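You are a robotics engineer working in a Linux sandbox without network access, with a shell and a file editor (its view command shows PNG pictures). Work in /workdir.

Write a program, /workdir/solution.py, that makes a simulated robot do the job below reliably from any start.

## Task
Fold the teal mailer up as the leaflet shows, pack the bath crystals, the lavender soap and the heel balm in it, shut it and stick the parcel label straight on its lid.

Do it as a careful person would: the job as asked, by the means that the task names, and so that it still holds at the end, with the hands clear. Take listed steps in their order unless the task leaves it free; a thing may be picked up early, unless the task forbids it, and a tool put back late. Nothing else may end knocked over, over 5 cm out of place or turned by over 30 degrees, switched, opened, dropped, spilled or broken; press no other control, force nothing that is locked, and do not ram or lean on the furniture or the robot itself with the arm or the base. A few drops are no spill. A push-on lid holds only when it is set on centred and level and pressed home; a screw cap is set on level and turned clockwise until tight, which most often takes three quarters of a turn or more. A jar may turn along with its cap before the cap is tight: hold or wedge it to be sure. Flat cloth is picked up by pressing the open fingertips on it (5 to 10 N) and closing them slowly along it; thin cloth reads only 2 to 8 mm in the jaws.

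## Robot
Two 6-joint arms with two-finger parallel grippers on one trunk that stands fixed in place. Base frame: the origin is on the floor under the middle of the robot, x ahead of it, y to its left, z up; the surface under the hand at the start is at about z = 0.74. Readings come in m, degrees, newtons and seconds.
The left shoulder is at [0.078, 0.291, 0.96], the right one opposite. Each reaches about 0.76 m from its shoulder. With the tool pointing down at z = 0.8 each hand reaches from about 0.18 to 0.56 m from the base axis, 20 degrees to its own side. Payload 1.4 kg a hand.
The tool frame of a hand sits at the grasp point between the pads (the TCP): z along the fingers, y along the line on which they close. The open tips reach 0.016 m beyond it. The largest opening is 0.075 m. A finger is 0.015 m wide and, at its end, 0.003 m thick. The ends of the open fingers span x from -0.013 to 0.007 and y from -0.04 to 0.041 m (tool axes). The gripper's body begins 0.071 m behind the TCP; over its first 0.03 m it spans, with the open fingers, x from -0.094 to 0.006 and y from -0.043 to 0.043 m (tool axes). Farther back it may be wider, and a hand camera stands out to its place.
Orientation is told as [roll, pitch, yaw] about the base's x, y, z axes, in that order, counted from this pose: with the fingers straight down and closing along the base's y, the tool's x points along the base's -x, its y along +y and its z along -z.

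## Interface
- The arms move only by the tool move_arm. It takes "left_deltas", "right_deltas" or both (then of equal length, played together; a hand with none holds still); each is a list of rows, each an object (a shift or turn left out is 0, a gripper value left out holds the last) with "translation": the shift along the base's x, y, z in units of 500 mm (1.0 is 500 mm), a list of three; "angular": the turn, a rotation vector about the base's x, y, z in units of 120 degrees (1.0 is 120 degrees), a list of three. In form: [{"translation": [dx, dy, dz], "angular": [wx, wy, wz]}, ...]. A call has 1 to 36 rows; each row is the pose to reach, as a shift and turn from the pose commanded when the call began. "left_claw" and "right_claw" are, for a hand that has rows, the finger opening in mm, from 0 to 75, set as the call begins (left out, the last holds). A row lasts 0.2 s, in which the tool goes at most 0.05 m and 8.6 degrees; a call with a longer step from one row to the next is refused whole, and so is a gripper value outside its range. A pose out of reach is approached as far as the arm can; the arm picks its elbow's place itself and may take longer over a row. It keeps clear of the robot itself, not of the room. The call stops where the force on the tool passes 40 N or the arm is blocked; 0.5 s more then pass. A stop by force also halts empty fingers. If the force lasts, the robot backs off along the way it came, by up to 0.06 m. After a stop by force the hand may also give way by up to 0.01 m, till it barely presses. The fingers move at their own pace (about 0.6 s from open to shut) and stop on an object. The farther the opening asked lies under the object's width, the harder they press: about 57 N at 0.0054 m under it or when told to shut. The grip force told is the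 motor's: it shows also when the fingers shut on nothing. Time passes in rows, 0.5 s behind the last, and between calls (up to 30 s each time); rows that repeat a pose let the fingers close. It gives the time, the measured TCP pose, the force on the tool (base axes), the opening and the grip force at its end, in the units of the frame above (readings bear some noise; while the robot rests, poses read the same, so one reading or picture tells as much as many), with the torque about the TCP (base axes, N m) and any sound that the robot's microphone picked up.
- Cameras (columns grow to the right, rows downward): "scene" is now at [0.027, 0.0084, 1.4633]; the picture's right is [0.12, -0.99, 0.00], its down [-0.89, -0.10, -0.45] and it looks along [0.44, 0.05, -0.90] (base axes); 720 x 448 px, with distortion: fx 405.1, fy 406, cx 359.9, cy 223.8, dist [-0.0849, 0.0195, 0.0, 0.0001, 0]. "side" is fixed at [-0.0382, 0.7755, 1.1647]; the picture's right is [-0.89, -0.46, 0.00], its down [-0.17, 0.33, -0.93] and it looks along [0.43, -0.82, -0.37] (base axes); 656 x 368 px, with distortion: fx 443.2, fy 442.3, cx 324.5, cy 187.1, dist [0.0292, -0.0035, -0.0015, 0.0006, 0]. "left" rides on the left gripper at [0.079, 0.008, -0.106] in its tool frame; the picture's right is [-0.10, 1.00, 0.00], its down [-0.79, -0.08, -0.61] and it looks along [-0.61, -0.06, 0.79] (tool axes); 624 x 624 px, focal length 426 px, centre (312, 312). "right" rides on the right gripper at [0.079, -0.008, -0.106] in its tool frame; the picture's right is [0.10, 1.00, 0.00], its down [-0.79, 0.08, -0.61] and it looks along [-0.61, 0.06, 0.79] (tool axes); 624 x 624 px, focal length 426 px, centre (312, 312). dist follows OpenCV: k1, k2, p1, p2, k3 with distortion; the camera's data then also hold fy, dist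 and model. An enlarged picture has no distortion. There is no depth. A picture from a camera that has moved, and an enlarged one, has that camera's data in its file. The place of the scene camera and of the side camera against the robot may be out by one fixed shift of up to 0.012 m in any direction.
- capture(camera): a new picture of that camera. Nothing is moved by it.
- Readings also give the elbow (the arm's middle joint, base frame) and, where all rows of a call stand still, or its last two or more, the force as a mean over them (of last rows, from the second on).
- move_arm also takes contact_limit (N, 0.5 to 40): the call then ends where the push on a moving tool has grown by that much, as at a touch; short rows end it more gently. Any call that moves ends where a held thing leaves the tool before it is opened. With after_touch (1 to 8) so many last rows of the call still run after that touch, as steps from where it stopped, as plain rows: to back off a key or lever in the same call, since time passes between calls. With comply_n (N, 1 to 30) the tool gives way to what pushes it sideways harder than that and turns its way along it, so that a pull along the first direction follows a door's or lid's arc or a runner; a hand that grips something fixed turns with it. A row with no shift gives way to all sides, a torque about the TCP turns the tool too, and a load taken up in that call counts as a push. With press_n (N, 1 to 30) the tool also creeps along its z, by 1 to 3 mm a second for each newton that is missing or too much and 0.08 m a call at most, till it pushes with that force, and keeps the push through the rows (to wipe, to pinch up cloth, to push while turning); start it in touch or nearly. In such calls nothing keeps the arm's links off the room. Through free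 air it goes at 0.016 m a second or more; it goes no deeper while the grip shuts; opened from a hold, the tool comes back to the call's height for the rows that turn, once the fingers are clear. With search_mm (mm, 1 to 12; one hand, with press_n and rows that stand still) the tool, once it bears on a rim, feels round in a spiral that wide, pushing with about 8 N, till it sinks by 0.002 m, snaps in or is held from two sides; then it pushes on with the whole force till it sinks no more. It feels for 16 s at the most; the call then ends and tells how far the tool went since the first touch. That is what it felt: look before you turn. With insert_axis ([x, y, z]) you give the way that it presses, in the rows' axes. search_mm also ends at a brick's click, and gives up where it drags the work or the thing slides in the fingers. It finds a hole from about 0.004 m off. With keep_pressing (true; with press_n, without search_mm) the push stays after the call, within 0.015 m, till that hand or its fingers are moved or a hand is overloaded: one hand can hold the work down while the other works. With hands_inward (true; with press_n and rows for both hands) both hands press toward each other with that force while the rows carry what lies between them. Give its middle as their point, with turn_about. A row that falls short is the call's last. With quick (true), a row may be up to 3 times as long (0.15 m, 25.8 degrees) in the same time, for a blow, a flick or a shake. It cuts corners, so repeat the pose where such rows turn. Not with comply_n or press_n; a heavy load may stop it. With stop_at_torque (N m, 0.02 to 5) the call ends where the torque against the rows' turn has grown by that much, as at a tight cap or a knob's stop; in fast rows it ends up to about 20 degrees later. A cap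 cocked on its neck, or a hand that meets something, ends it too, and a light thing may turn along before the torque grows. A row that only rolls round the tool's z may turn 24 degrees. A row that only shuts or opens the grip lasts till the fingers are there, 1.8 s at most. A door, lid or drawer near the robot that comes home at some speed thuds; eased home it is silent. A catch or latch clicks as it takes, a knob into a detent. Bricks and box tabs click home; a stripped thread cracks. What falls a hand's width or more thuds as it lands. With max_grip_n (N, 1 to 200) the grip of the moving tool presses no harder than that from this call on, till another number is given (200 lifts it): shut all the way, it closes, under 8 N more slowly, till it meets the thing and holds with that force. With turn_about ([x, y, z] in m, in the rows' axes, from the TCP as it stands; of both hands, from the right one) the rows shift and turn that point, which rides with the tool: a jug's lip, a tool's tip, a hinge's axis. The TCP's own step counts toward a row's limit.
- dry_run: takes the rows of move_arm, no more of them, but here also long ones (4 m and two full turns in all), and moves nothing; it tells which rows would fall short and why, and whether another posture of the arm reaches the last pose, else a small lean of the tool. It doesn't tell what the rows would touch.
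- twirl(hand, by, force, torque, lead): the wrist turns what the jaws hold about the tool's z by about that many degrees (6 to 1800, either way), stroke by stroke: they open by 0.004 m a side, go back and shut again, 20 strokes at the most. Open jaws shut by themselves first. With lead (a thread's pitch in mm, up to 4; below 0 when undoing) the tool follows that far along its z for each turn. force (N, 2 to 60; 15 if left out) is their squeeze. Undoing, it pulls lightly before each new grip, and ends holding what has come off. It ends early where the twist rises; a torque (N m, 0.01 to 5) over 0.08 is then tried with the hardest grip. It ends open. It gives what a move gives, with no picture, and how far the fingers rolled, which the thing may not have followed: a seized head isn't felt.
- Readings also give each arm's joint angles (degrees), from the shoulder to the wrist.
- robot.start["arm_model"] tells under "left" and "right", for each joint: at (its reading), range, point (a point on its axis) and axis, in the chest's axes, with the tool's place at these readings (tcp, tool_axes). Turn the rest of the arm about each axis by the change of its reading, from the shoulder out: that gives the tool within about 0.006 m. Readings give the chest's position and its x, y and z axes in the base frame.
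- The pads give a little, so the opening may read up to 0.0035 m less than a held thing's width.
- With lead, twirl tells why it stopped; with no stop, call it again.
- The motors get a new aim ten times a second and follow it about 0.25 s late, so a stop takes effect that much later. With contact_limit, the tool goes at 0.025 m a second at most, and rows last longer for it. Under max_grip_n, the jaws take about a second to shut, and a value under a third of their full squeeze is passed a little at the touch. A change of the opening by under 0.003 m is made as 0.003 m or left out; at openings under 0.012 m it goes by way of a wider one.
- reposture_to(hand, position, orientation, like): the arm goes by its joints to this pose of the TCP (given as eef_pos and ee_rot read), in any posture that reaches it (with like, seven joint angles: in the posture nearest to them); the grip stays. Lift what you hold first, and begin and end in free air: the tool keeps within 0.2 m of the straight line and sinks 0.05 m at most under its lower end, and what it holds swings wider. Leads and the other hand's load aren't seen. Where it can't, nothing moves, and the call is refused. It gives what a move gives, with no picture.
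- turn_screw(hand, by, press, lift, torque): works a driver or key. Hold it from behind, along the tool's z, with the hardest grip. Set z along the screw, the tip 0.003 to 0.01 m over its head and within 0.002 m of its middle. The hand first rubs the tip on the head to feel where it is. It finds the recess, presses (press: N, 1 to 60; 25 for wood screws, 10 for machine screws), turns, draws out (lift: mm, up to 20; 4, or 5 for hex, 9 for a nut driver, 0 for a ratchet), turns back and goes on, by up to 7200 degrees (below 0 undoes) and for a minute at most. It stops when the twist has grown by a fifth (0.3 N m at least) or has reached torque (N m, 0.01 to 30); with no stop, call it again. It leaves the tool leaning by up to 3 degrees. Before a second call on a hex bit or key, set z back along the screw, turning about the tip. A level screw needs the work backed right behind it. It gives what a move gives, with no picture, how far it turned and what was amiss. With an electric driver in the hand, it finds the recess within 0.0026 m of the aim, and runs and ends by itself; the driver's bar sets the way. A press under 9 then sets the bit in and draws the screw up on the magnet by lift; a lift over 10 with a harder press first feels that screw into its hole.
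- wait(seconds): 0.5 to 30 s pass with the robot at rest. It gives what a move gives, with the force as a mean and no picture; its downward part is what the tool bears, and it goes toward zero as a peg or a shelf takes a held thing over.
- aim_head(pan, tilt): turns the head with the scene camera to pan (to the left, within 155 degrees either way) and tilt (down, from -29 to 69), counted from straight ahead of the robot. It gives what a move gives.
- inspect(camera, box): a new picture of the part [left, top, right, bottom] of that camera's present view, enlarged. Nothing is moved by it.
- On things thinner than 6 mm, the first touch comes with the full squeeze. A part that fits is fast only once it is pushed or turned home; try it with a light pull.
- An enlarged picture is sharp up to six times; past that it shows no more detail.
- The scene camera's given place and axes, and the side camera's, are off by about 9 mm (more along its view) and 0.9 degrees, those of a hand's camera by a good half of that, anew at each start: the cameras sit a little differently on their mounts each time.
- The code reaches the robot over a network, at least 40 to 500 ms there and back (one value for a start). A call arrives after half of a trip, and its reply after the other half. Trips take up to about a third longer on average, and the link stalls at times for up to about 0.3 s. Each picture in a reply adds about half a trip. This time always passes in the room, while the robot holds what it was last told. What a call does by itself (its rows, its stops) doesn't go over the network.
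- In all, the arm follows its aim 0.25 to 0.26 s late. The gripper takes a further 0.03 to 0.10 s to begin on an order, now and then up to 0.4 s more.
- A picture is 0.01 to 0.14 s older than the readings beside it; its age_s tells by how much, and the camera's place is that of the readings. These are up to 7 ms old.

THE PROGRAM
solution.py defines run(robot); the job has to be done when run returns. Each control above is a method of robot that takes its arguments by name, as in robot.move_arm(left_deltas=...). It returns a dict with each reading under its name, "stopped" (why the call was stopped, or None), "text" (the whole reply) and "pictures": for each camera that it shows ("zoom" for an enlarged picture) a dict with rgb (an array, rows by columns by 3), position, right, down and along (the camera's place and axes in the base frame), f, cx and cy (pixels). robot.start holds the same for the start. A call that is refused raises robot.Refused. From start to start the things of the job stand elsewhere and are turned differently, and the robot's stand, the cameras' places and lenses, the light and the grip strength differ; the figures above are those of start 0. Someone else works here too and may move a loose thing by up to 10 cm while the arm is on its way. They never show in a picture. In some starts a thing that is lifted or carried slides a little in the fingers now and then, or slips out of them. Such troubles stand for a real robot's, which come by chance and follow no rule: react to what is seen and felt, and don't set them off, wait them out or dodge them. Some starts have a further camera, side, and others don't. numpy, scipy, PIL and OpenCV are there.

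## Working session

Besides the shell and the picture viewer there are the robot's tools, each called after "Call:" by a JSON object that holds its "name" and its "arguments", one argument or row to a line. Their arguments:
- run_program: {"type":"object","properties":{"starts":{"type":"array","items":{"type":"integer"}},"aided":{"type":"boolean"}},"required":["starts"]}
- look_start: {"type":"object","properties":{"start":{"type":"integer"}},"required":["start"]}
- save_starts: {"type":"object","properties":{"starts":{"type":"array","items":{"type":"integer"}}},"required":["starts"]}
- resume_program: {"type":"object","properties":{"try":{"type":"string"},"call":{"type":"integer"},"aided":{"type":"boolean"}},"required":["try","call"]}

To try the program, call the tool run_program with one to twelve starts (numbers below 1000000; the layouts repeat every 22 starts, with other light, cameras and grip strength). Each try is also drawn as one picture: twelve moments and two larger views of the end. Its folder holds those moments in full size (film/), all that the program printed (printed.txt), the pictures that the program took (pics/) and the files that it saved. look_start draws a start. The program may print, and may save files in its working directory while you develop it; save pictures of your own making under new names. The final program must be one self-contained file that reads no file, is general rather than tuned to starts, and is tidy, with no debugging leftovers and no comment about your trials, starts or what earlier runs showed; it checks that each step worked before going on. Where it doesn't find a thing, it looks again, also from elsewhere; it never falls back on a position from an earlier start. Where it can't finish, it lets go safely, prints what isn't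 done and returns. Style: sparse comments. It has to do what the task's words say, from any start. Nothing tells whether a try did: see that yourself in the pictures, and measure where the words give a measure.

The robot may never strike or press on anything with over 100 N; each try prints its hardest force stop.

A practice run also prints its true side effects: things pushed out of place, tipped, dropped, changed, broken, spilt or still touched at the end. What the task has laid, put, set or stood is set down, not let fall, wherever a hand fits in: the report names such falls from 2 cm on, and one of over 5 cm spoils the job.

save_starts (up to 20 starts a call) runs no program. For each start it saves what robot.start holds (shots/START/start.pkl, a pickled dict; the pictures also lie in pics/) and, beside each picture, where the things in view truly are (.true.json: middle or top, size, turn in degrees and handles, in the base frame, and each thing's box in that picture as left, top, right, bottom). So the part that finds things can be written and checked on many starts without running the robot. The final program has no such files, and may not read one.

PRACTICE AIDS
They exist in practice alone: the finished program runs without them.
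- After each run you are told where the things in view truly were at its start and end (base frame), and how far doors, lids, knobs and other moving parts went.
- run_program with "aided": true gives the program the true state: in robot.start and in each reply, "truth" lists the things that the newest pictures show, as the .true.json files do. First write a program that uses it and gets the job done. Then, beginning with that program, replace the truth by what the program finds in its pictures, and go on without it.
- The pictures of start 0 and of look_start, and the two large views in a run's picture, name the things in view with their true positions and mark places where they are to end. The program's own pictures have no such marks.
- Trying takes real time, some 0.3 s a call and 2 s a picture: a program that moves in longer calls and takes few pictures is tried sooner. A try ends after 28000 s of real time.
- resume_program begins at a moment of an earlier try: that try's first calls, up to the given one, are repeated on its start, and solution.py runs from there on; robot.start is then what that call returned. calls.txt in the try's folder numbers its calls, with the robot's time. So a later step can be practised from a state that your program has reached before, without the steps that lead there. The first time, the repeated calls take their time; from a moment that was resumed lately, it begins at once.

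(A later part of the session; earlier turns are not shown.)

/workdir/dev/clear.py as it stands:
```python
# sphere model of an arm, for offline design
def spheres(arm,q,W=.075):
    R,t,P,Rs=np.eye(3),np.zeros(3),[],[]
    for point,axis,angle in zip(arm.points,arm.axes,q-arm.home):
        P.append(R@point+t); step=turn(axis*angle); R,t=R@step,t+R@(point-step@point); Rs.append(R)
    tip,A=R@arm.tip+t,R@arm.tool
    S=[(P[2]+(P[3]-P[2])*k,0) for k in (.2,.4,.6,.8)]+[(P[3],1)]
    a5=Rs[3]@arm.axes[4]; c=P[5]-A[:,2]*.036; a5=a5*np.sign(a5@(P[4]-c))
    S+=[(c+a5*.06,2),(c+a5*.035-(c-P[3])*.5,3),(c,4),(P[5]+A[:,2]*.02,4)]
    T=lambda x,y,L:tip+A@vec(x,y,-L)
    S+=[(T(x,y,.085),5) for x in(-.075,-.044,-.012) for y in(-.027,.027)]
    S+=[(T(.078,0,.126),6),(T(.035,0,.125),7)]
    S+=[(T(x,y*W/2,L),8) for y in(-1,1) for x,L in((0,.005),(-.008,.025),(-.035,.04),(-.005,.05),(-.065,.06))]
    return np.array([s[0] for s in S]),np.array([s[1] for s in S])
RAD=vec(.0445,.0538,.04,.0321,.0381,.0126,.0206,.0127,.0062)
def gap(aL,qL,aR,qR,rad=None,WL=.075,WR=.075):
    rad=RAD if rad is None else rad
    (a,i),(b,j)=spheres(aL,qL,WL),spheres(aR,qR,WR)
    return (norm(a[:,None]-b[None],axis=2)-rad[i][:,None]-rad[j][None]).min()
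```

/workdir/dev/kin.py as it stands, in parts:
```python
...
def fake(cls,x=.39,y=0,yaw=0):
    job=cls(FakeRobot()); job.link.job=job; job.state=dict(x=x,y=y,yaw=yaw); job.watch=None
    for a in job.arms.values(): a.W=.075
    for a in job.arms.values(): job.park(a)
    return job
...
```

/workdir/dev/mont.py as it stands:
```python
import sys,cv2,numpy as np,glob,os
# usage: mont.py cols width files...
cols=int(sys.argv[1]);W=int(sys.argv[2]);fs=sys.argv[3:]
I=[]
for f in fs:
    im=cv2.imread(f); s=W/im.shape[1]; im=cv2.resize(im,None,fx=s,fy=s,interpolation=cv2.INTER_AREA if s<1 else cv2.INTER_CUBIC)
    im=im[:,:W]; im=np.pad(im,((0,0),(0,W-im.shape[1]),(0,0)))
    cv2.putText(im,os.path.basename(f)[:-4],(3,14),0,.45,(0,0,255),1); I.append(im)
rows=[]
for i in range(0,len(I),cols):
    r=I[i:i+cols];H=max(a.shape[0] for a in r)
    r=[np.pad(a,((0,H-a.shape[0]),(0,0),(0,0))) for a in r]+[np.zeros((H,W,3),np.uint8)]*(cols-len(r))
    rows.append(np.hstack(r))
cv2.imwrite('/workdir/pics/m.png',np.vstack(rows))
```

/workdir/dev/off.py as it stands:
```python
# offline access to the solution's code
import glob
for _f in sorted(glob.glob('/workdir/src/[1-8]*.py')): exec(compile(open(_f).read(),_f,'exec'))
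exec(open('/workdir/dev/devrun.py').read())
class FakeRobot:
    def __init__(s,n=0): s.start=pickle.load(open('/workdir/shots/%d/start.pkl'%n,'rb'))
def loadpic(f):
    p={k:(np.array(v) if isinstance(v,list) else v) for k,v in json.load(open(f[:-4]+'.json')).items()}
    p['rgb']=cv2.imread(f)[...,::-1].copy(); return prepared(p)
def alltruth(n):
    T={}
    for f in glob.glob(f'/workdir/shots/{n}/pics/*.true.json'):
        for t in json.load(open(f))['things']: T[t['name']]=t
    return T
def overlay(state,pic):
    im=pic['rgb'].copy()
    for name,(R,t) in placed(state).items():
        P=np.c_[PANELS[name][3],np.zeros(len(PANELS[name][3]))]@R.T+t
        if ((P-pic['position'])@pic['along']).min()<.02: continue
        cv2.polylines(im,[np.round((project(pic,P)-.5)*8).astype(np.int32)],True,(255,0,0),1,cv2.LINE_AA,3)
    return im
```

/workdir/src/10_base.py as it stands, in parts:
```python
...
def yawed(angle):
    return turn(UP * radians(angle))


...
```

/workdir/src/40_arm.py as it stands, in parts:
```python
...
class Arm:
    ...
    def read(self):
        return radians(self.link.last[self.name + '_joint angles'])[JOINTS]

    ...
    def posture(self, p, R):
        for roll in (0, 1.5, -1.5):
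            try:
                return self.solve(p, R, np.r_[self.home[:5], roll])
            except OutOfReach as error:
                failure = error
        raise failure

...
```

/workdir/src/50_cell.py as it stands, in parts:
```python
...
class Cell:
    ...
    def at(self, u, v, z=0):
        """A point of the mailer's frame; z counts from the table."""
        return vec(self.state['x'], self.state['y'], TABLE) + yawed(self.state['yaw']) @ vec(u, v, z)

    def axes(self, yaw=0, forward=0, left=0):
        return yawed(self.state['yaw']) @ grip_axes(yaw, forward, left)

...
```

```bash
cd /workdir; ls runs/052_start0/film; python dev/mont.py 3 530 runs/052_start0/film/0[3-7]*.png runs/052_start0/pics/*zoom.png
cat > dev/t.py <<'EOF'
exec(open('/workdir/dev/kin.py').read())
job=fake(Folder,.365,.016,5); L,R=job.arms[1],job.arms[-1]
qL=L.posture(job.at(0,.095,.066),job.axes(-90,0,-10)); qR=R.posture(job.at(.015,-.092,.034),job.axes(0,45))
print(gap(L,qL,R,qR,WL=0,WR=0))
S,i=spheres(L,qL,0); print(np.c_[(S-job.at(0,0))@yawed(5)*1e3,RAD[i]*1e3][:9].round())
EOF
python dev/t.py
```

```text
00_750s.png
01_750s.png
02_750s.png
03_790s.png
04_790s.png
05_790s.png
06_790s.png
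07_790s.png
08_790s.png
09_824s.png
10_824s.png
11_824s.png
0.06564459888359767
[[-140.  197.  431.   44.]
 [-107.  170.  405.   44.]
 [ -73.  143.  379.   44.]
 [ -40.  116.  353.   44.]
 [  -6.   89.  327.   54.]
 [  46.   46.  261.   40.]
 [  24.   64.  294.   32.]
 [  -0.   84.  254.   38.]
 [  -0.   74.  199.   38.]]
```

View /workdir/pics/m.png

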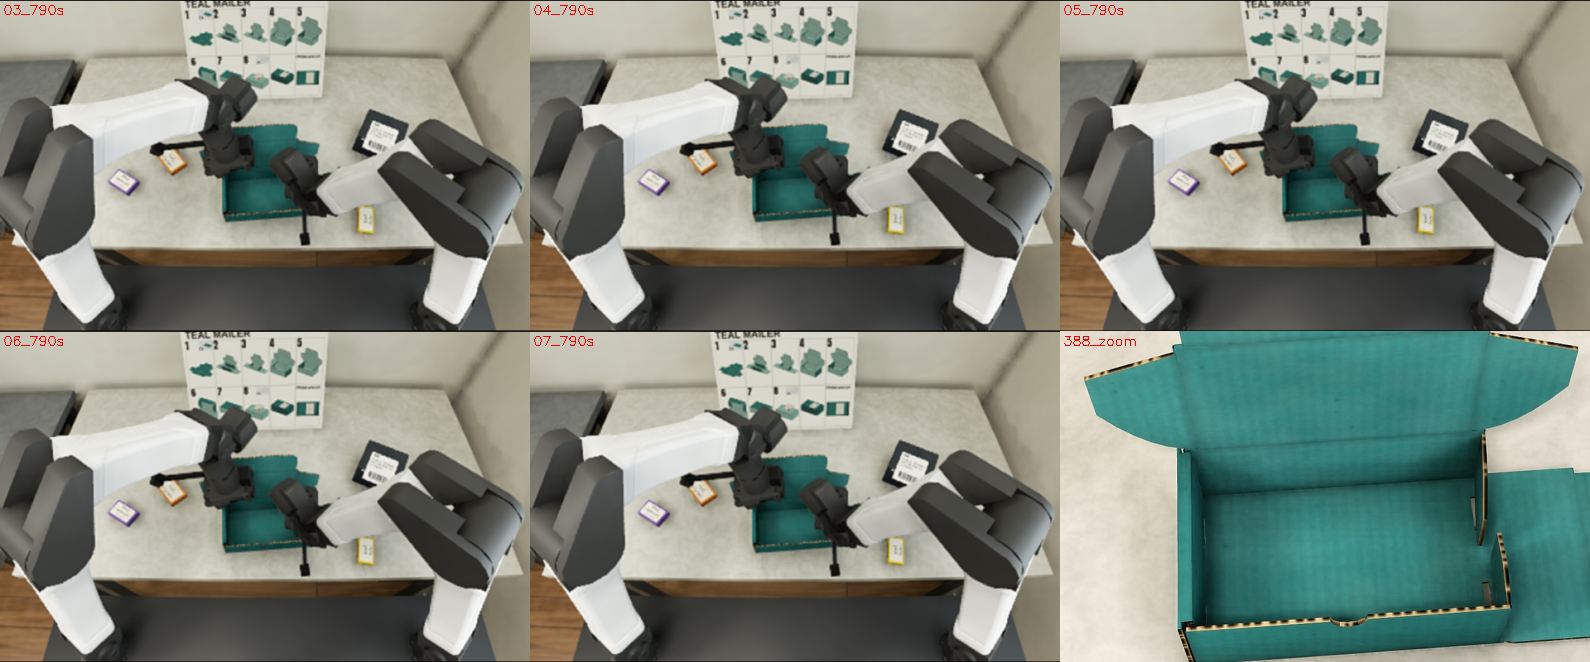

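```bash
cd /workdir; ls; wc -l src/* dev/*.py; cat build.sh
```

```text
__pycache__
build.sh
dev
geo.py
pics
runs
shots
solution.py
src
start0
summ.py
   60 src/10_base.py
   79 src/20_blank.py
  146 src/30_vision.py
  196 src/40_arm.py
   94 src/50_cell.py
  207 src/60_fold.py
   19 dev/clear.py
   25 dev/dbg.py
   57 dev/devrun.py
   23 dev/e.py
   37 dev/kin.py
   28 dev/lay.py
  106 dev/lib0.py
    1 dev/load.py
   14 dev/mont.py
   21 dev/off.py
   20 dev/p.py
    5 dev/t.py
  197 dev/vis.py
 1335 total
#!/bin/bash
# build.sh            -> final program ; build.sh exp.py -> dev program
cd /workdir
if [ -n "$1" ]; then cat src/[1-8]*.py dev/devrun.py "$1" > solution.py; else cat src/[1-9]*.py > solution.py; fi
python -m py_compile solution.py
```

```bash
cd /workdir; cat src/10_base.py src/20_blank.py src/30_vision.py
```

```text
"""Fold a card mailer, pack three cartons in it, shut it and stick the parcel label on its lid."""
import cv2
import numpy as np
from numpy import cos, degrees, radians, sin
from numpy.linalg import norm
from scipy import ndimage, optimize
from scipy.spatial.transform import Rotation

TABLE = 0.74
CARD = 0.0028
UP = np.array([0, 0, 1.0])
SIDES = {1: 'L', -1: 'R'}


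class Trouble(Exception):
    """A step did not go as it should."""


class OutOfReach(Trouble):
    pass


def vec(*values):
    return np.array(values, float)


def unit(v):
    return np.asarray(v, float) / norm(v)


def turn(w):
    """Rotation matrix of a rotation vector."""
    a = np.sqrt(w[0] ** 2 + w[1] ** 2 + w[2] ** 2) + 1e-12
    K = np.array([[0, -w[2], w[1]], [w[2], 0, -w[0]], [-w[1], w[0], 0]]) / a
    return np.eye(3) + sin(a) * K + (1 - cos(a)) * K @ K


def rotvec(R):
    return Rotation.from_matrix(R).as_rotvec()


def yawed(angle):
    return turn(UP * radians(angle))


def wrapped(angle, period=360):
    return (angle + period / 2) % period - period / 2


def tool_axes(along, camera_side):
    z = unit(along)
    x = unit(camera_side - z * np.dot(camera_side, z))
    return np.c_[x, np.cross(z, x), z]


def grip_axes(yaw=0, forward=0, left=0):
    """Fingers down and turned by yaw, then the tips swung forward and to the left (degrees)."""
    return turn(radians([left, -forward, 0])) @ yawed(yaw) @ np.diag([-1.0, 1, -1])


def mirrored(half):
    return half + [(u, -v) for u, v in half[::-1]]


def blank_panels():
    """Parent, point on the crease, crease axis and outline of each panel; u runs forward, v left."""
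    ear = [(61, 95), (62, 145), (65, 149), (104, 149), (118, 123), (120, 95)]
    wing = [(124, 87.3), (127, 100), (133, 111), (143, 122), (157, 132), (171, 140.3), (210, 140.3), (228, 87.3)]
    panels = {
        'base': (None, (0, 0), (0, 0), mirrored([(-59, 98), (59, 98)])),
        'front': ('base', (-59, 0), (0, 1), mirrored([(-111, 0), (-114, 8), (-122, 11), (-122, 95), (-59, 95)])),
        'back': ('base', (59, 0), (0, -1), mirrored([(59, 95), (122, 95)])),
        'lid': ('back', (122, 0), (0, -1), mirrored([(122, 87.3), (235.5, 87.3)])),
        'tuck': ('lid', (235.5, 0), (0, -1), mirrored([(235.5, 82), (272, 82), (281, 79.5), (288.5, 72), (291.5, 62)])),
    }
    paired = {
        'front ear': ('front', 95, [(-u, v) for u, v in ear]),
        'back ear': ('back', 95, ear),
        'outer': ('base', 98, [(-60.3, 98), (-60.3, 161.3), (60.3, 161.3), (60.3, 98)]),
        'top': ('outer', 161.3, [(-56, 161.3), (-56, 168), (56, 168), (56, 161.3)]),
        'inner': ('top', 168, [(-56, 168), (-53, 228.5), (53, 228.5), (56, 168)]),
        'wing': ('lid', 87.3, wing),
    }
    for side, tag in SIDES.items():
        for name, (parent, crease, shape) in paired.items():
            parent = parent if parent in panels else parent + tag
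            panels[name + tag] = (parent, (0, side * crease), (side, 0), [(u, side * v) for u, v in shape])
    for name, (parent, at, axis, shape) in panels.items():
        shape = np.array(shape) / 1000
        if cv2.contourArea(shape.astype(np.float32), True) < 0:
            shape = shape[::-1]
        panels[name] = (parent, vec(*at, 0) / 1000, vec(*axis, 0), shape)
    return panels


def rim_samples(shape, gap=0.004):
    points, normals = [], []
    for a, b in zip(shape, np.roll(shape, -1, 0)):
        count = int(norm(b - a) / gap)
        for k in range(count):
            points.append([*(a + (b - a) * (k + .5) / count), 0])
            normals.append(unit([(b - a)[1], (a - b)[0], 0]))
    return np.array(points), np.array(normals)


PANELS = blank_panels()
RIMS = {name: rim_samples(panel[3]) for name, panel in PANELS.items()}


def placed(state):
    """Turn and shift of each panel, for a state of x, y, yaw and crease angles."""
    frames = {'base': (yawed(state['yaw']), vec(state['x'], state['y'], TABLE + state.get('z', 0) + CARD / 2))}
    for name, (parent, at, axis, _) in PANELS.items():
        if parent:
            R, t = frames[parent]
            fold = turn(axis * radians(state.get(name, 0)))
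            frames[name] = (R @ fold, t + R @ (at - fold @ at))
    return frames


def in_polygon(shape, points):
    a, b = shape[:, None], np.roll(shape, -1, 0)[:, None]
    spans = (a[..., 1] > points[:, 1]) != (b[..., 1] > points[:, 1])
    at = a[..., 0] + (points[:, 1] - a[..., 1]) * (b[..., 0] - a[..., 0]) / (b[..., 1] - a[..., 1] + 1e-12)
    return (spans & (points[:, 0] < at)).sum(0) % 2 == 1


def ray_hits(frames, eye, points, skip=None):
    """Least fraction of the way from the eye to each point at which a panel is met."""
    best = np.full(len(points), np.inf)
    for name, (R, t) in frames.items():
        if name != skip:
            e, d = (eye - t) @ R, (points - eye) @ R
            k = (np.sign(e[2]) * CARD / 2 - e[2]) / (d[:, 2] + 1e-12)
            hit = (k > 0) & in_polygon(PANELS[name][3], e[:2] + k[:, None] * d[:, :2])
            best = np.where(hit, np.minimum(best, k), best)
    return best


def project(pic, points):
    d = np.asarray(points, float) - pic['position']
    depth = np.maximum(d @ pic['along'], 1e-3)
    x, y = d @ pic['right'] / depth, d @ pic['down'] / depth
    if 'dist' in pic:
        k1, k2, p1, p2, k3 = pic['dist']
        r = x * x + y * y
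        gain = 1 + k1 * r + k2 * r ** 2 + k3 * r ** 3
        x, y = x * gain + 2 * p1 * x * y + p2 * (r + 2 * x * x), y * gain + p1 * (r + 2 * y * y) + 2 * p2 * x * y
    return np.stack([pic['f'] * x + pic['cx'], pic.get('fy', pic['f']) * y + pic['cy']], -1)


def camera_pose(pic):
    return np.array(pic['position']), np.c_[pic['right'], pic['down'], pic['along']]


def with_pose(pic, p, R):
    return dict(pic, position=p, right=R[:, 0], down=R[:, 1], along=R[:, 2])


def moved_camera(pic, change):
    p, R = camera_pose(pic)
    return with_pose(pic, p + change[:3], turn(change[3:]) @ R)


def prepared(pic):
    """The picture with its teal strength and teal mask."""
    rgb = cv2.GaussianBlur(pic['rgb'].astype(np.float32), (0, 0), .7)
    r, g, b = rgb[..., 0], rgb[..., 1], rgb[..., 2]
    mask = (g > 1.45 * r + 6) & (b > 1.25 * r + 4) & (g > .75 * b) & (b > .65 * g)
    return dict(pic, teal=np.minimum(g, 1.15 * b) - r, mask=mask.astype(np.float32))


def sample(image, uv):
    return ndimage.map_coordinates(image, [uv[..., 1] - .5, uv[..., 0] - .5], order=1, mode='nearest')


def plan_view(pic, image, centre, cells, size, height=TABLE):
    """A square map of a level plane: rows run along x, columns along y."""
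    steps = (np.arange(cells) - (cells - 1) / 2) * size
    x, y = np.meshgrid(centre[0] + steps, centre[1] + steps, indexing='ij')
    uv = project(pic, np.stack([x, y, np.full_like(x, height)], -1)).astype(np.float32) - .5
    return cv2.remap(image, uv[..., 0], uv[..., 1], cv2.INTER_LINEAR)


def match_flat(pic, yaws, centre=(.45, 0), size=.004, cells=301):
    """Rough place of the flat blank in a picture, and the teal area that speaks for it."""
    votes = plan_view(pic, 2 * pic['mask'] - 1, centre, cells, size)
    best, half = (0, None), 80
    for yaw in yaws:
        stencil = np.zeros((2 * half + 1, 2 * half + 1), np.uint8)
        for *_, shape in PANELS.values():
            corners = shape @ yawed(yaw)[:2, :2].T / size + half
            cv2.fillPoly(stencil, [np.round(corners[:, ::-1] * 8).astype(np.int32)], 1, shift=3)
        weights = 2.0 * stencil - cv2.dilate(stencil, np.ones((13, 13), np.uint8))
        score = cv2.filter2D(votes, -1, weights.astype(np.float32), borderType=cv2.BORDER_CONSTANT)
        cell = np.array(np.unravel_index(score.argmax(), score.shape))
        if score.max() * size ** 2 > best[0]:
            x, y = centre + (cell - (cells - 1) / 2) * size
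            best = (score.max() * size ** 2, {'x': x, 'y': y, 'yaw': yaw})
    return best


def outline(state, pic):
    """The mailer's outline in a picture: panel, points on it, pixels and outward normals."""
    frames, eye = placed(state), pic['position']
    corner = np.array(pic['rgb'].shape[1::-1]) - 4
    for name, (R, t) in frames.items():
        local, normals = RIMS[name]
        local = local + UP * np.sign((eye - t) @ R[:, 2]) * CARD / 2
        points, normals = local @ R.T + t, normals @ R.T
        tangents = np.cross(R[:, 2], normals)
        outward = np.cross(tangents, points - eye)
        outward /= norm(outward, axis=1)[:, None]
        facing = (outward * normals).sum(1)
        outward *= np.sign(facing)[:, None]
        uv = project(pic, points)
        ok = ((points - eye) @ pic['along'] > .03) & (uv > 4).all(1) & (uv < corner).all(1) & (abs(facing) > .12)
        ok &= ray_hits(frames, eye, points, name) > .995
        for gap in (.0015, .005):
            ok &= np.isinf(ray_hits(frames, eye, points + outward * gap))
        if ok.any():
            n = (project(pic, points + tangents * .001) - uv)[:, ::-1] * (1, -1)
            sign = np.sign(((project(pic, points + outward * .001) - uv) * n).sum(1))
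            yield name, local[ok], uv[ok], (n * (sign / (norm(n, axis=1) + 1e-9))[:, None])[ok]


def find_edges(pic, uv, normals, reach):
    """The nearest fall from teal to something else along each normal."""
    steps = np.arange(-reach - 4, reach + 4.01, .5)
    line = uv[:, None] + steps[:, None] * normals[:, None]
    teal, mask = sample(pic['teal'], line), sample(pic['mask'], line)
    fall = teal[:, 6:-10] - teal[:, 10:-6]
    good = (mask[:, 2:-14] > .5) & (mask[:, 16:] < .5) & (fall > 6) & (fall > .25 * teal[:, 2:-14])
    good[:, 1:-1] &= (fall[:, 1:-1] >= fall[:, :-2]) & (fall[:, 1:-1] > fall[:, 2:])
    good[:, [0, -1]] = False
    at, row = steps[8:-8], np.arange(len(uv))
    k = np.where(good, abs(at), 1e9).argmin(1).clip(1, len(at) - 2)
    a, b, c = fall[row, k - 1], fall[row, k], fall[row, k + 1]
    offset = at[k] + .25 * (a - c) / np.minimum(a - 2 * b + c, -1e-6)
    return uv + offset[:, None] * normals, good.any(1)


def fit_outline(views, start, sigma, reaches=(24, 16, 10, 6, 4, 3)):
    """Lay the outlines of views(x) = [(state, pic), ...] on teal edges: x, covariance, share that fits."""
    start, sigma = np.array(start, float), np.array(sigma, float)
    x = start.copy()
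    for reach in reaches:
        seen, total = [], 0
        for state, pic in views(x):
            seen.append([])
            for name, local, uv, normals in outline(state, pic):
                found, ok = find_edges(pic, uv, normals, reach)
                seen[-1].append((name, local[ok], found[ok], normals[ok]))
                total += len(uv)

        def misses(x):
            parts = [np.zeros(0)]
            for (state, pic), edges in zip(views(x), seen):
                frames = placed(state)
                for name, local, found, normals in edges:
                    R, t = frames[name]
                    parts.append(((project(pic, local @ R.T + t) - found) * normals).sum(1))
            return np.concatenate(parts)

        miss = misses(x)
        J = np.array([(misses(x + d * sigma * 1e-3) - miss) * 1e3 for d in np.eye(len(x))]).T
        step = np.zeros(len(x))
        for _ in range(6):
            weight = .25 / (1 + ((miss + J @ step) / max(.7, reach / 4)) ** 2) ** 2
            H = (J.T * weight) @ J + np.eye(len(x))
            step = -np.linalg.solve(H, (J.T * weight) @ miss + (x - start) / sigma)
        x = x + step * sigma
    return x, np.linalg.inv(H) * np.outer(sigma, sigma), (abs(miss + J @ step) < 1.5).sum() / max(total, 60)


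def eye_over_blank(pic, state, reaches):
    """The camera's pose in the flat blank's frame, the weights of its errors, and the share that fits."""
    change, cov, share = fit_outline(lambda x: [(state, moved_camera(pic, x))], np.zeros(6), [.03] * 3 + [.08] * 3, reaches)
    p, R = camera_pose(moved_camera(pic, change))
    frame = yawed(state['yaw'])
    both = np.kron(np.eye(2), frame)
    cov = both.T @ cov @ both + np.diag([.0012 ** 2] * 3 + [.003 ** 2] * 3)
    return frame.T @ (p - vec(state['x'], state['y'], TABLE)), frame.T @ R, np.linalg.cholesky(np.linalg.inv(cov)).T, share
```

```bash
cd /workdir; cat src/40_arm.py src/50_cell.py
```

```text
TIP = 0.016
JOINTS = [0, 1, 3, 4, 5, 6]
FRICTION_LAG = radians([.2, .7, .5, .35, .36, .4])
STIFFNESS = vec(70, 70, 70, 11, 12, 9)
NO_LOAD = np.zeros(3)


class Link:
    """The robot and its newest readings."""

    def __init__(self, robot):
        self.robot, self.last = robot, robot.start

    def call(self, name, **args):
        reply = getattr(self.robot, name)(**args)
        if 'left_joint angles' in reply:
            self.last = reply
        return reply

    def play(self, plans, **options):
        """Run equally long plans of (joints, load) together; tells why they were stopped, if they were."""
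        for k in range(0, len(next(iter(plans.values()))), 36):
            rows = {arm.name + '_deltas': arm.rows(plan[k:k + 36]) for arm, plan in plans.items()}
            reply = self.call('move_arm', **rows, **options)
            if reply['stopped'] or 'out of reach' in reply['text']:
                for arm in plans:
                    arm.resync()
                return reply['stopped'] or 'out of reach'
        return None


class Arm:
    """One arm. Poses are those of the true fingertips; the readings differ by joint offsets."""

    def __init__(self, link, name):
        self.link, self.name, self.side = link, name, 1 if name == 'left' else -1
        model, chest = link.last['arm_model'][name], np.array(link.last['chest position'])
        self.home = radians(model['at'])[JOINTS]
        self.range = radians(model['range'])[JOINTS]
        self.points = np.array(model['point'])[JOINTS] + chest
        self.axes = np.array([unit(model['axis'][k]) for k in JOINTS])
        self.tool = Rotation.from_matrix(np.array(model['tool_axes']).T).as_matrix()
        self.tip = np.array(model['tcp']) + chest + self.tool[:, 2] * TIP
        self.offset, self.mount = np.zeros(6), np.zeros(6)
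        self.resync()

    def resync(self):
        self.goal, self.aim, self.drag, self.load = self.read(), self.read(), np.zeros(6), NO_LOAD

    def read(self):
        return radians(self.link.last[self.name + '_joint angles'])[JOINTS]

    def force(self):
        return np.array(self.link.last[self.name + '_ft_force'])

    def width(self):
        return self.link.last[self.name + '_gripper_width']

    def chain(self, q):
        R, t, points, axes = np.eye(3), np.zeros(3), [], []
        for point, axis, angle in zip(self.points, self.axes, q - self.home):
            points.append(R @ point + t)
            axes.append(R @ axis)
            step = turn(axis * angle)
            R, t = R @ step, t + R @ (point - step @ point)
        tip = R @ self.tip + t
        return tip, R @ self.tool, np.vstack([np.cross(axes, tip - points).T, np.transpose(axes)])

    def pose(self, q=None):
        return self.chain((self.read() if q is None else q) + self.offset)[:2]

    def solve(self, p, R, q):
        weight, margin = vec(1, 1, 1, .2, .2, .2), radians(3)
        for _ in range(60):
            at, axes, J = self.chain(q + self.offset)
            miss = np.r_[p - at, rotvec(R @ axes.T)] * weight
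            if norm(miss) < 1e-4:
                return q
            J = J * weight[:, None]
            step = J.T @ np.linalg.solve(J @ J.T + 2e-5 * np.eye(6), miss)
            q = np.clip(q + step * min(1, .4 / abs(step).max()), self.range[:, 0] + margin, self.range[:, 1] - margin)
        raise OutOfReach(f'the {self.name} hand cannot reach {np.round(p, 3)}')

    def posture(self, p, R):
        for roll in (0, 1.5, -1.5):
            try:
                return self.solve(p, R, np.r_[self.home[:5], roll])
            except OutOfReach as error:
                failure = error
        raise failure

    def plan(self, path, step, q=None):
        """Joints and loads along straight lines through (point, axes) or (point, axes, force to push with)."""
        q = self.goal if q is None else q
        (p0, R0), load0, plan = self.pose(q), self.load, []
        for p, R, load in ((*stop, NO_LOAD)[:3] for stop in path):
            w = rotvec(R @ R0.T)
            count = int(max(norm(p - p0) / step, degrees(norm(w)) / min(5.5, step * 600), norm(load - load0) / 1.5)) + 1
            for k in np.arange(1, count + 1) / count:
                q = self.solve(p0 + (p - p0) * k, turn(w * k) @ R0, q)
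                plan.append((q, load0 + (load - load0) * k))
            p0, R0, load0 = p, R, load
        return plan

    def rows(self, plan):
        """Rows that lead the soft joints by their friction and by what they yield under the load."""
        p0, R0, _ = self.chain(self.aim)
        rows = []
        for q, load in plan:
            self.drag = np.clip(self.drag + (q - self.goal) / radians(.1), -1, 1)
            self.goal, self.load = q, load
            self.aim = q + self.drag * FRICTION_LAG + load @ self.chain(q)[2][:3] / STIFFNESS
            self.aim = np.clip(self.aim, self.range[:, 0] + .01, self.range[:, 1] - .01)
            p, R, _ = self.chain(self.aim)
            shift = p - p0 - (R[:, 2] - R0[:, 2]) * TIP
            rows.append({'translation': list(shift / .5), 'angular': list(degrees(rotvec(R @ R0.T)) / 120)})
        return rows

    def play(self, plan, opening=None, **options):
        if opening is not None:
            options[self.name + '_claw'] = float(np.clip(opening * 1000, 0, 75))
        return self.link.play({self: plan}, **options)

    def stay(self, rows=1, **options):
        return self.play([(self.goal, self.load)] * rows, **options)

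    def settle(self, before, tolerance):
        """In free air: learn from the readings where the command lies, and make good the rest."""
        goal = self.goal
        for attempt in range(4):
            now = self.read()
            moved = (now - before) * self.drag > radians(.15)
            self.aim = np.where(moved, self.aim + .4 * (now + self.drag * FRICTION_LAG - self.aim), self.aim)
            self.aim = np.clip(self.aim, now - 1.6 * FRICTION_LAG, now + 1.6 * FRICTION_LAG)
            (p, R), (want, axes) = self.pose(), self.pose(goal)
            if attempt == 3 or norm(p - want) + .03 * norm(rotvec(R @ axes.T)) < tolerance:
                break
            before, self.goal = now, now
            self.play([(goal, NO_LOAD)])

    def free(self, plan, opening=None, tolerance=.004):
        before = self.read()
        stop = self.play(plan, opening)
        if stop:
            raise Trouble(f'the {self.name} arm was stopped: {stop}')
        self.settle(before, tolerance)

    def line(self, *path, step=.025, opening=None, tolerance=.004):
        self.free(self.plan(path, step), opening, tolerance)

    def push(self, *path, step=.008, **options):
        """A move that is meant to meet something."""
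        return self.play(self.plan(path, step), **options)

    def follow(self, stops, most=12, gain=.7):
        """Work along (point, axes, load, frame) stops; the load that was missing turns on with the frame."""
        extra = np.zeros(3)
        for p, R, load, frame, *opening in stops:
            stop = self.push((p, R, load + frame @ extra), opening=opening[0] if opening else None)
            if stop:
                raise Trouble(f'the {self.name} arm was stopped: {stop}')
            J = self.chain(self.goal)[2][:3]
            extra += gain * frame.T @ np.linalg.solve(J / STIFFNESS @ J.T + 1e-3 * np.eye(3), p - self.pose()[0])
            extra *= min(1, most / norm(extra))

    def touch(self, p, R, limit=3):
        return self.push((p, R), step=.004, contact_limit=limit) is not None

    def swing(self, p, R, opening=None, tolerance=.02):
        """Go to a pose by the joints, keeping the fingertips as high as at the lower end."""
        start, end = self.goal, self.posture(p, R)
        floor = min(self.pose(start)[0][2], p[2]) - .005
        poses = [self.pose(start + (end - start) * k) for k in np.linspace(0, 1, 41)]
        size = max(max(norm(b[0] - a[0]) / .033, degrees(norm(rotvec(b[1] @ a[1].T))) / 6) for a, b in zip(poses, poses[1:]))
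        plan = []
        for k in np.linspace(0, 1, int(40 * size) + 2)[1:]:
            q = start + (end - start) * k
            at, axes = self.pose(q)
            plan.append((q if at[2] >= floor else self.solve(vec(at[0], at[1], floor), axes, q), NO_LOAD))
        self.free(plan, opening, tolerance)

    def shoot(self):
        """A picture with the camera's given pose in the tool's frame, and the readings."""
        pic, q = prepared(self.link.call('capture', camera=self.name)['pictures'][self.name]), self.read()
        (p, R, _), (eye, axes) = self.chain(q), camera_pose(pic)
        return with_pose(pic, R.T @ (eye - p), R.T @ axes), q

    def eye(self, pic, q, offset, mount):
        (p, R, _), (eye, axes) = self.chain(q + offset), camera_pose(pic)
        return p + R @ (eye + mount[:3]), R @ turn(mount[3:]) @ axes

    def look(self):
        pic, q = self.shoot()
        return with_pose(pic, *self.eye(pic, q, self.offset, self.mount))


SURVEY = [(-.07, .06, .18, 0, 0, 0), (-.03, .10, .12, -70, 0, 0), (-.07, .02, .12, 45, 0, 0), (-.06, .06, .11, 0, 25, 0),
          (.0, .08, .11, 0, -15, 0), (-.04, .0, .11, -20, 0, -35), (.06, .12, .11, -120, 0, 0), (-.02, .12, .11, -70, 30, 0)]


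class Cell:
    """Both arms, the head camera and what is known of the mailer."""

    def __init__(self, robot):
        self.link = Link(robot)
        self.arms = {1: Arm(self.link, 'left'), -1: Arm(self.link, 'right')}
        self.head_error = np.zeros(6)
        self.state = None

    def overview(self):
        pic = prepared(self.link.call('capture', camera='scene')['pictures']['scene'])
        return moved_camera(pic, self.head_error)

    def park(self, arm):
        arm.swing(vec(.27, .42 * arm.side, .95), grip_axes(), opening=.075)

    def at(self, u, v, z=0):
        """A point of the mailer's frame; z counts from the table."""
        return vec(self.state['x'], self.state['y'], TABLE) + yawed(self.state['yaw']) @ vec(u, v, z)

    def axes(self, yaw=0, forward=0, left=0):
        return yawed(self.state['yaw']) @ grip_axes(yaw, forward, left)

    def find_blank(self):
        for arm in self.arms.values():
            self.park(arm)
        for pan, tilt in ((0, 60), (10, 55), (-10, 65)):
            self.link.call('aim_head', pan=pan, tilt=tilt)
            self.link.call('wait', seconds=.5)
            pic = self.overview()
            area, self.state = match_flat(pic, range(-180, 180, 4))
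            if area > .05:
                return pic
        raise Trouble('the flat mailer was not found')

    def calibrate(self):
        """The flat blank is the target that shows the arms' joint offsets and the cameras' errors."""
        pic = self.find_blank()
        shots = [(None, pic, None, eye_over_blank(pic, self.state, (10, 6, 4, 3, 3)))]
        for side, arm in self.arms.items():
            count = 0
            for x, y, z, yaw, forward, left in SURVEY:
                try:
                    arm.swing(vec(min(self.state['x'], .42) + x, self.state['y'] + y * side, TABLE + z),
                              grip_axes(yaw * side, forward, left * side))
                except OutOfReach:
                    continue
                self.link.call('wait', seconds=.5)
                raw, q = arm.shoot()
                pic, guess = with_pose(raw, *arm.eye(raw, q, arm.offset, arm.mount)), self.state
                if count == 0:
                    guess = match_flat(pic, guess['yaw'] + np.arange(-16, 17, 2))[1] or guess
                found = eye_over_blank(pic, guess, (40, 28, 20, 14, 10, 6, 4, 3))
                self.note('survey', arm.name, found[3])
                if found[3] > .35:
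                    shots.append((arm, raw, q, found))
                    count += 1
                    self.adjust(shots, 2)
            self.park(arm)
            if count < 4:
                raise Trouble(f'the {arm.name} camera did not see enough of the mailer')
        self.shots = shots
        self.adjust(shots, 8)

    def adjust(self, shots, rounds):
        sigma = np.r_[1, 1, 60, ([.04] * 6 + [.004] * 3 + [.008] * 3) * 2, [.012] * 3 + [.015] * 3]
        slots = {self.arms[1]: 3, self.arms[-1]: 15}

        def misses(z):
            x = z * sigma
            origin, frame, parts = vec(x[0], x[1], TABLE), yawed(x[2]), [z[3:]]
            for arm, pic, q, (p, R, weight, _) in shots:
                if arm:
                    eye, axes = arm.eye(pic, q, *x[slots[arm]:slots[arm] + 12].reshape(2, 6))
                else:
                    eye, axes = camera_pose(moved_camera(pic, x[27:]))
                parts.append(weight @ np.r_[frame.T @ (eye - origin) - p, rotvec(frame.T @ axes @ R.T)])
            return np.concatenate(parts)

        start = [self.state[key] for key in ('x', 'y', 'yaw')] + [v for arm in slots for v in (*arm.offset, *arm.mount)]
        x = optimize.least_squares(misses, np.r_[start, self.head_error] / sigma, max_nfev=rounds + 1).x * sigma
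        self.note('adjust', np.sqrt(np.mean(misses(x / sigma) ** 2)))
        self.state, self.head_error = dict(zip(('x', 'y', 'yaw'), x)), x[27:]
        for arm, k in slots.items():
            arm.offset, arm.mount = x[k:k + 12].reshape(2, 6)

    def note(self, *words):
        pass
```

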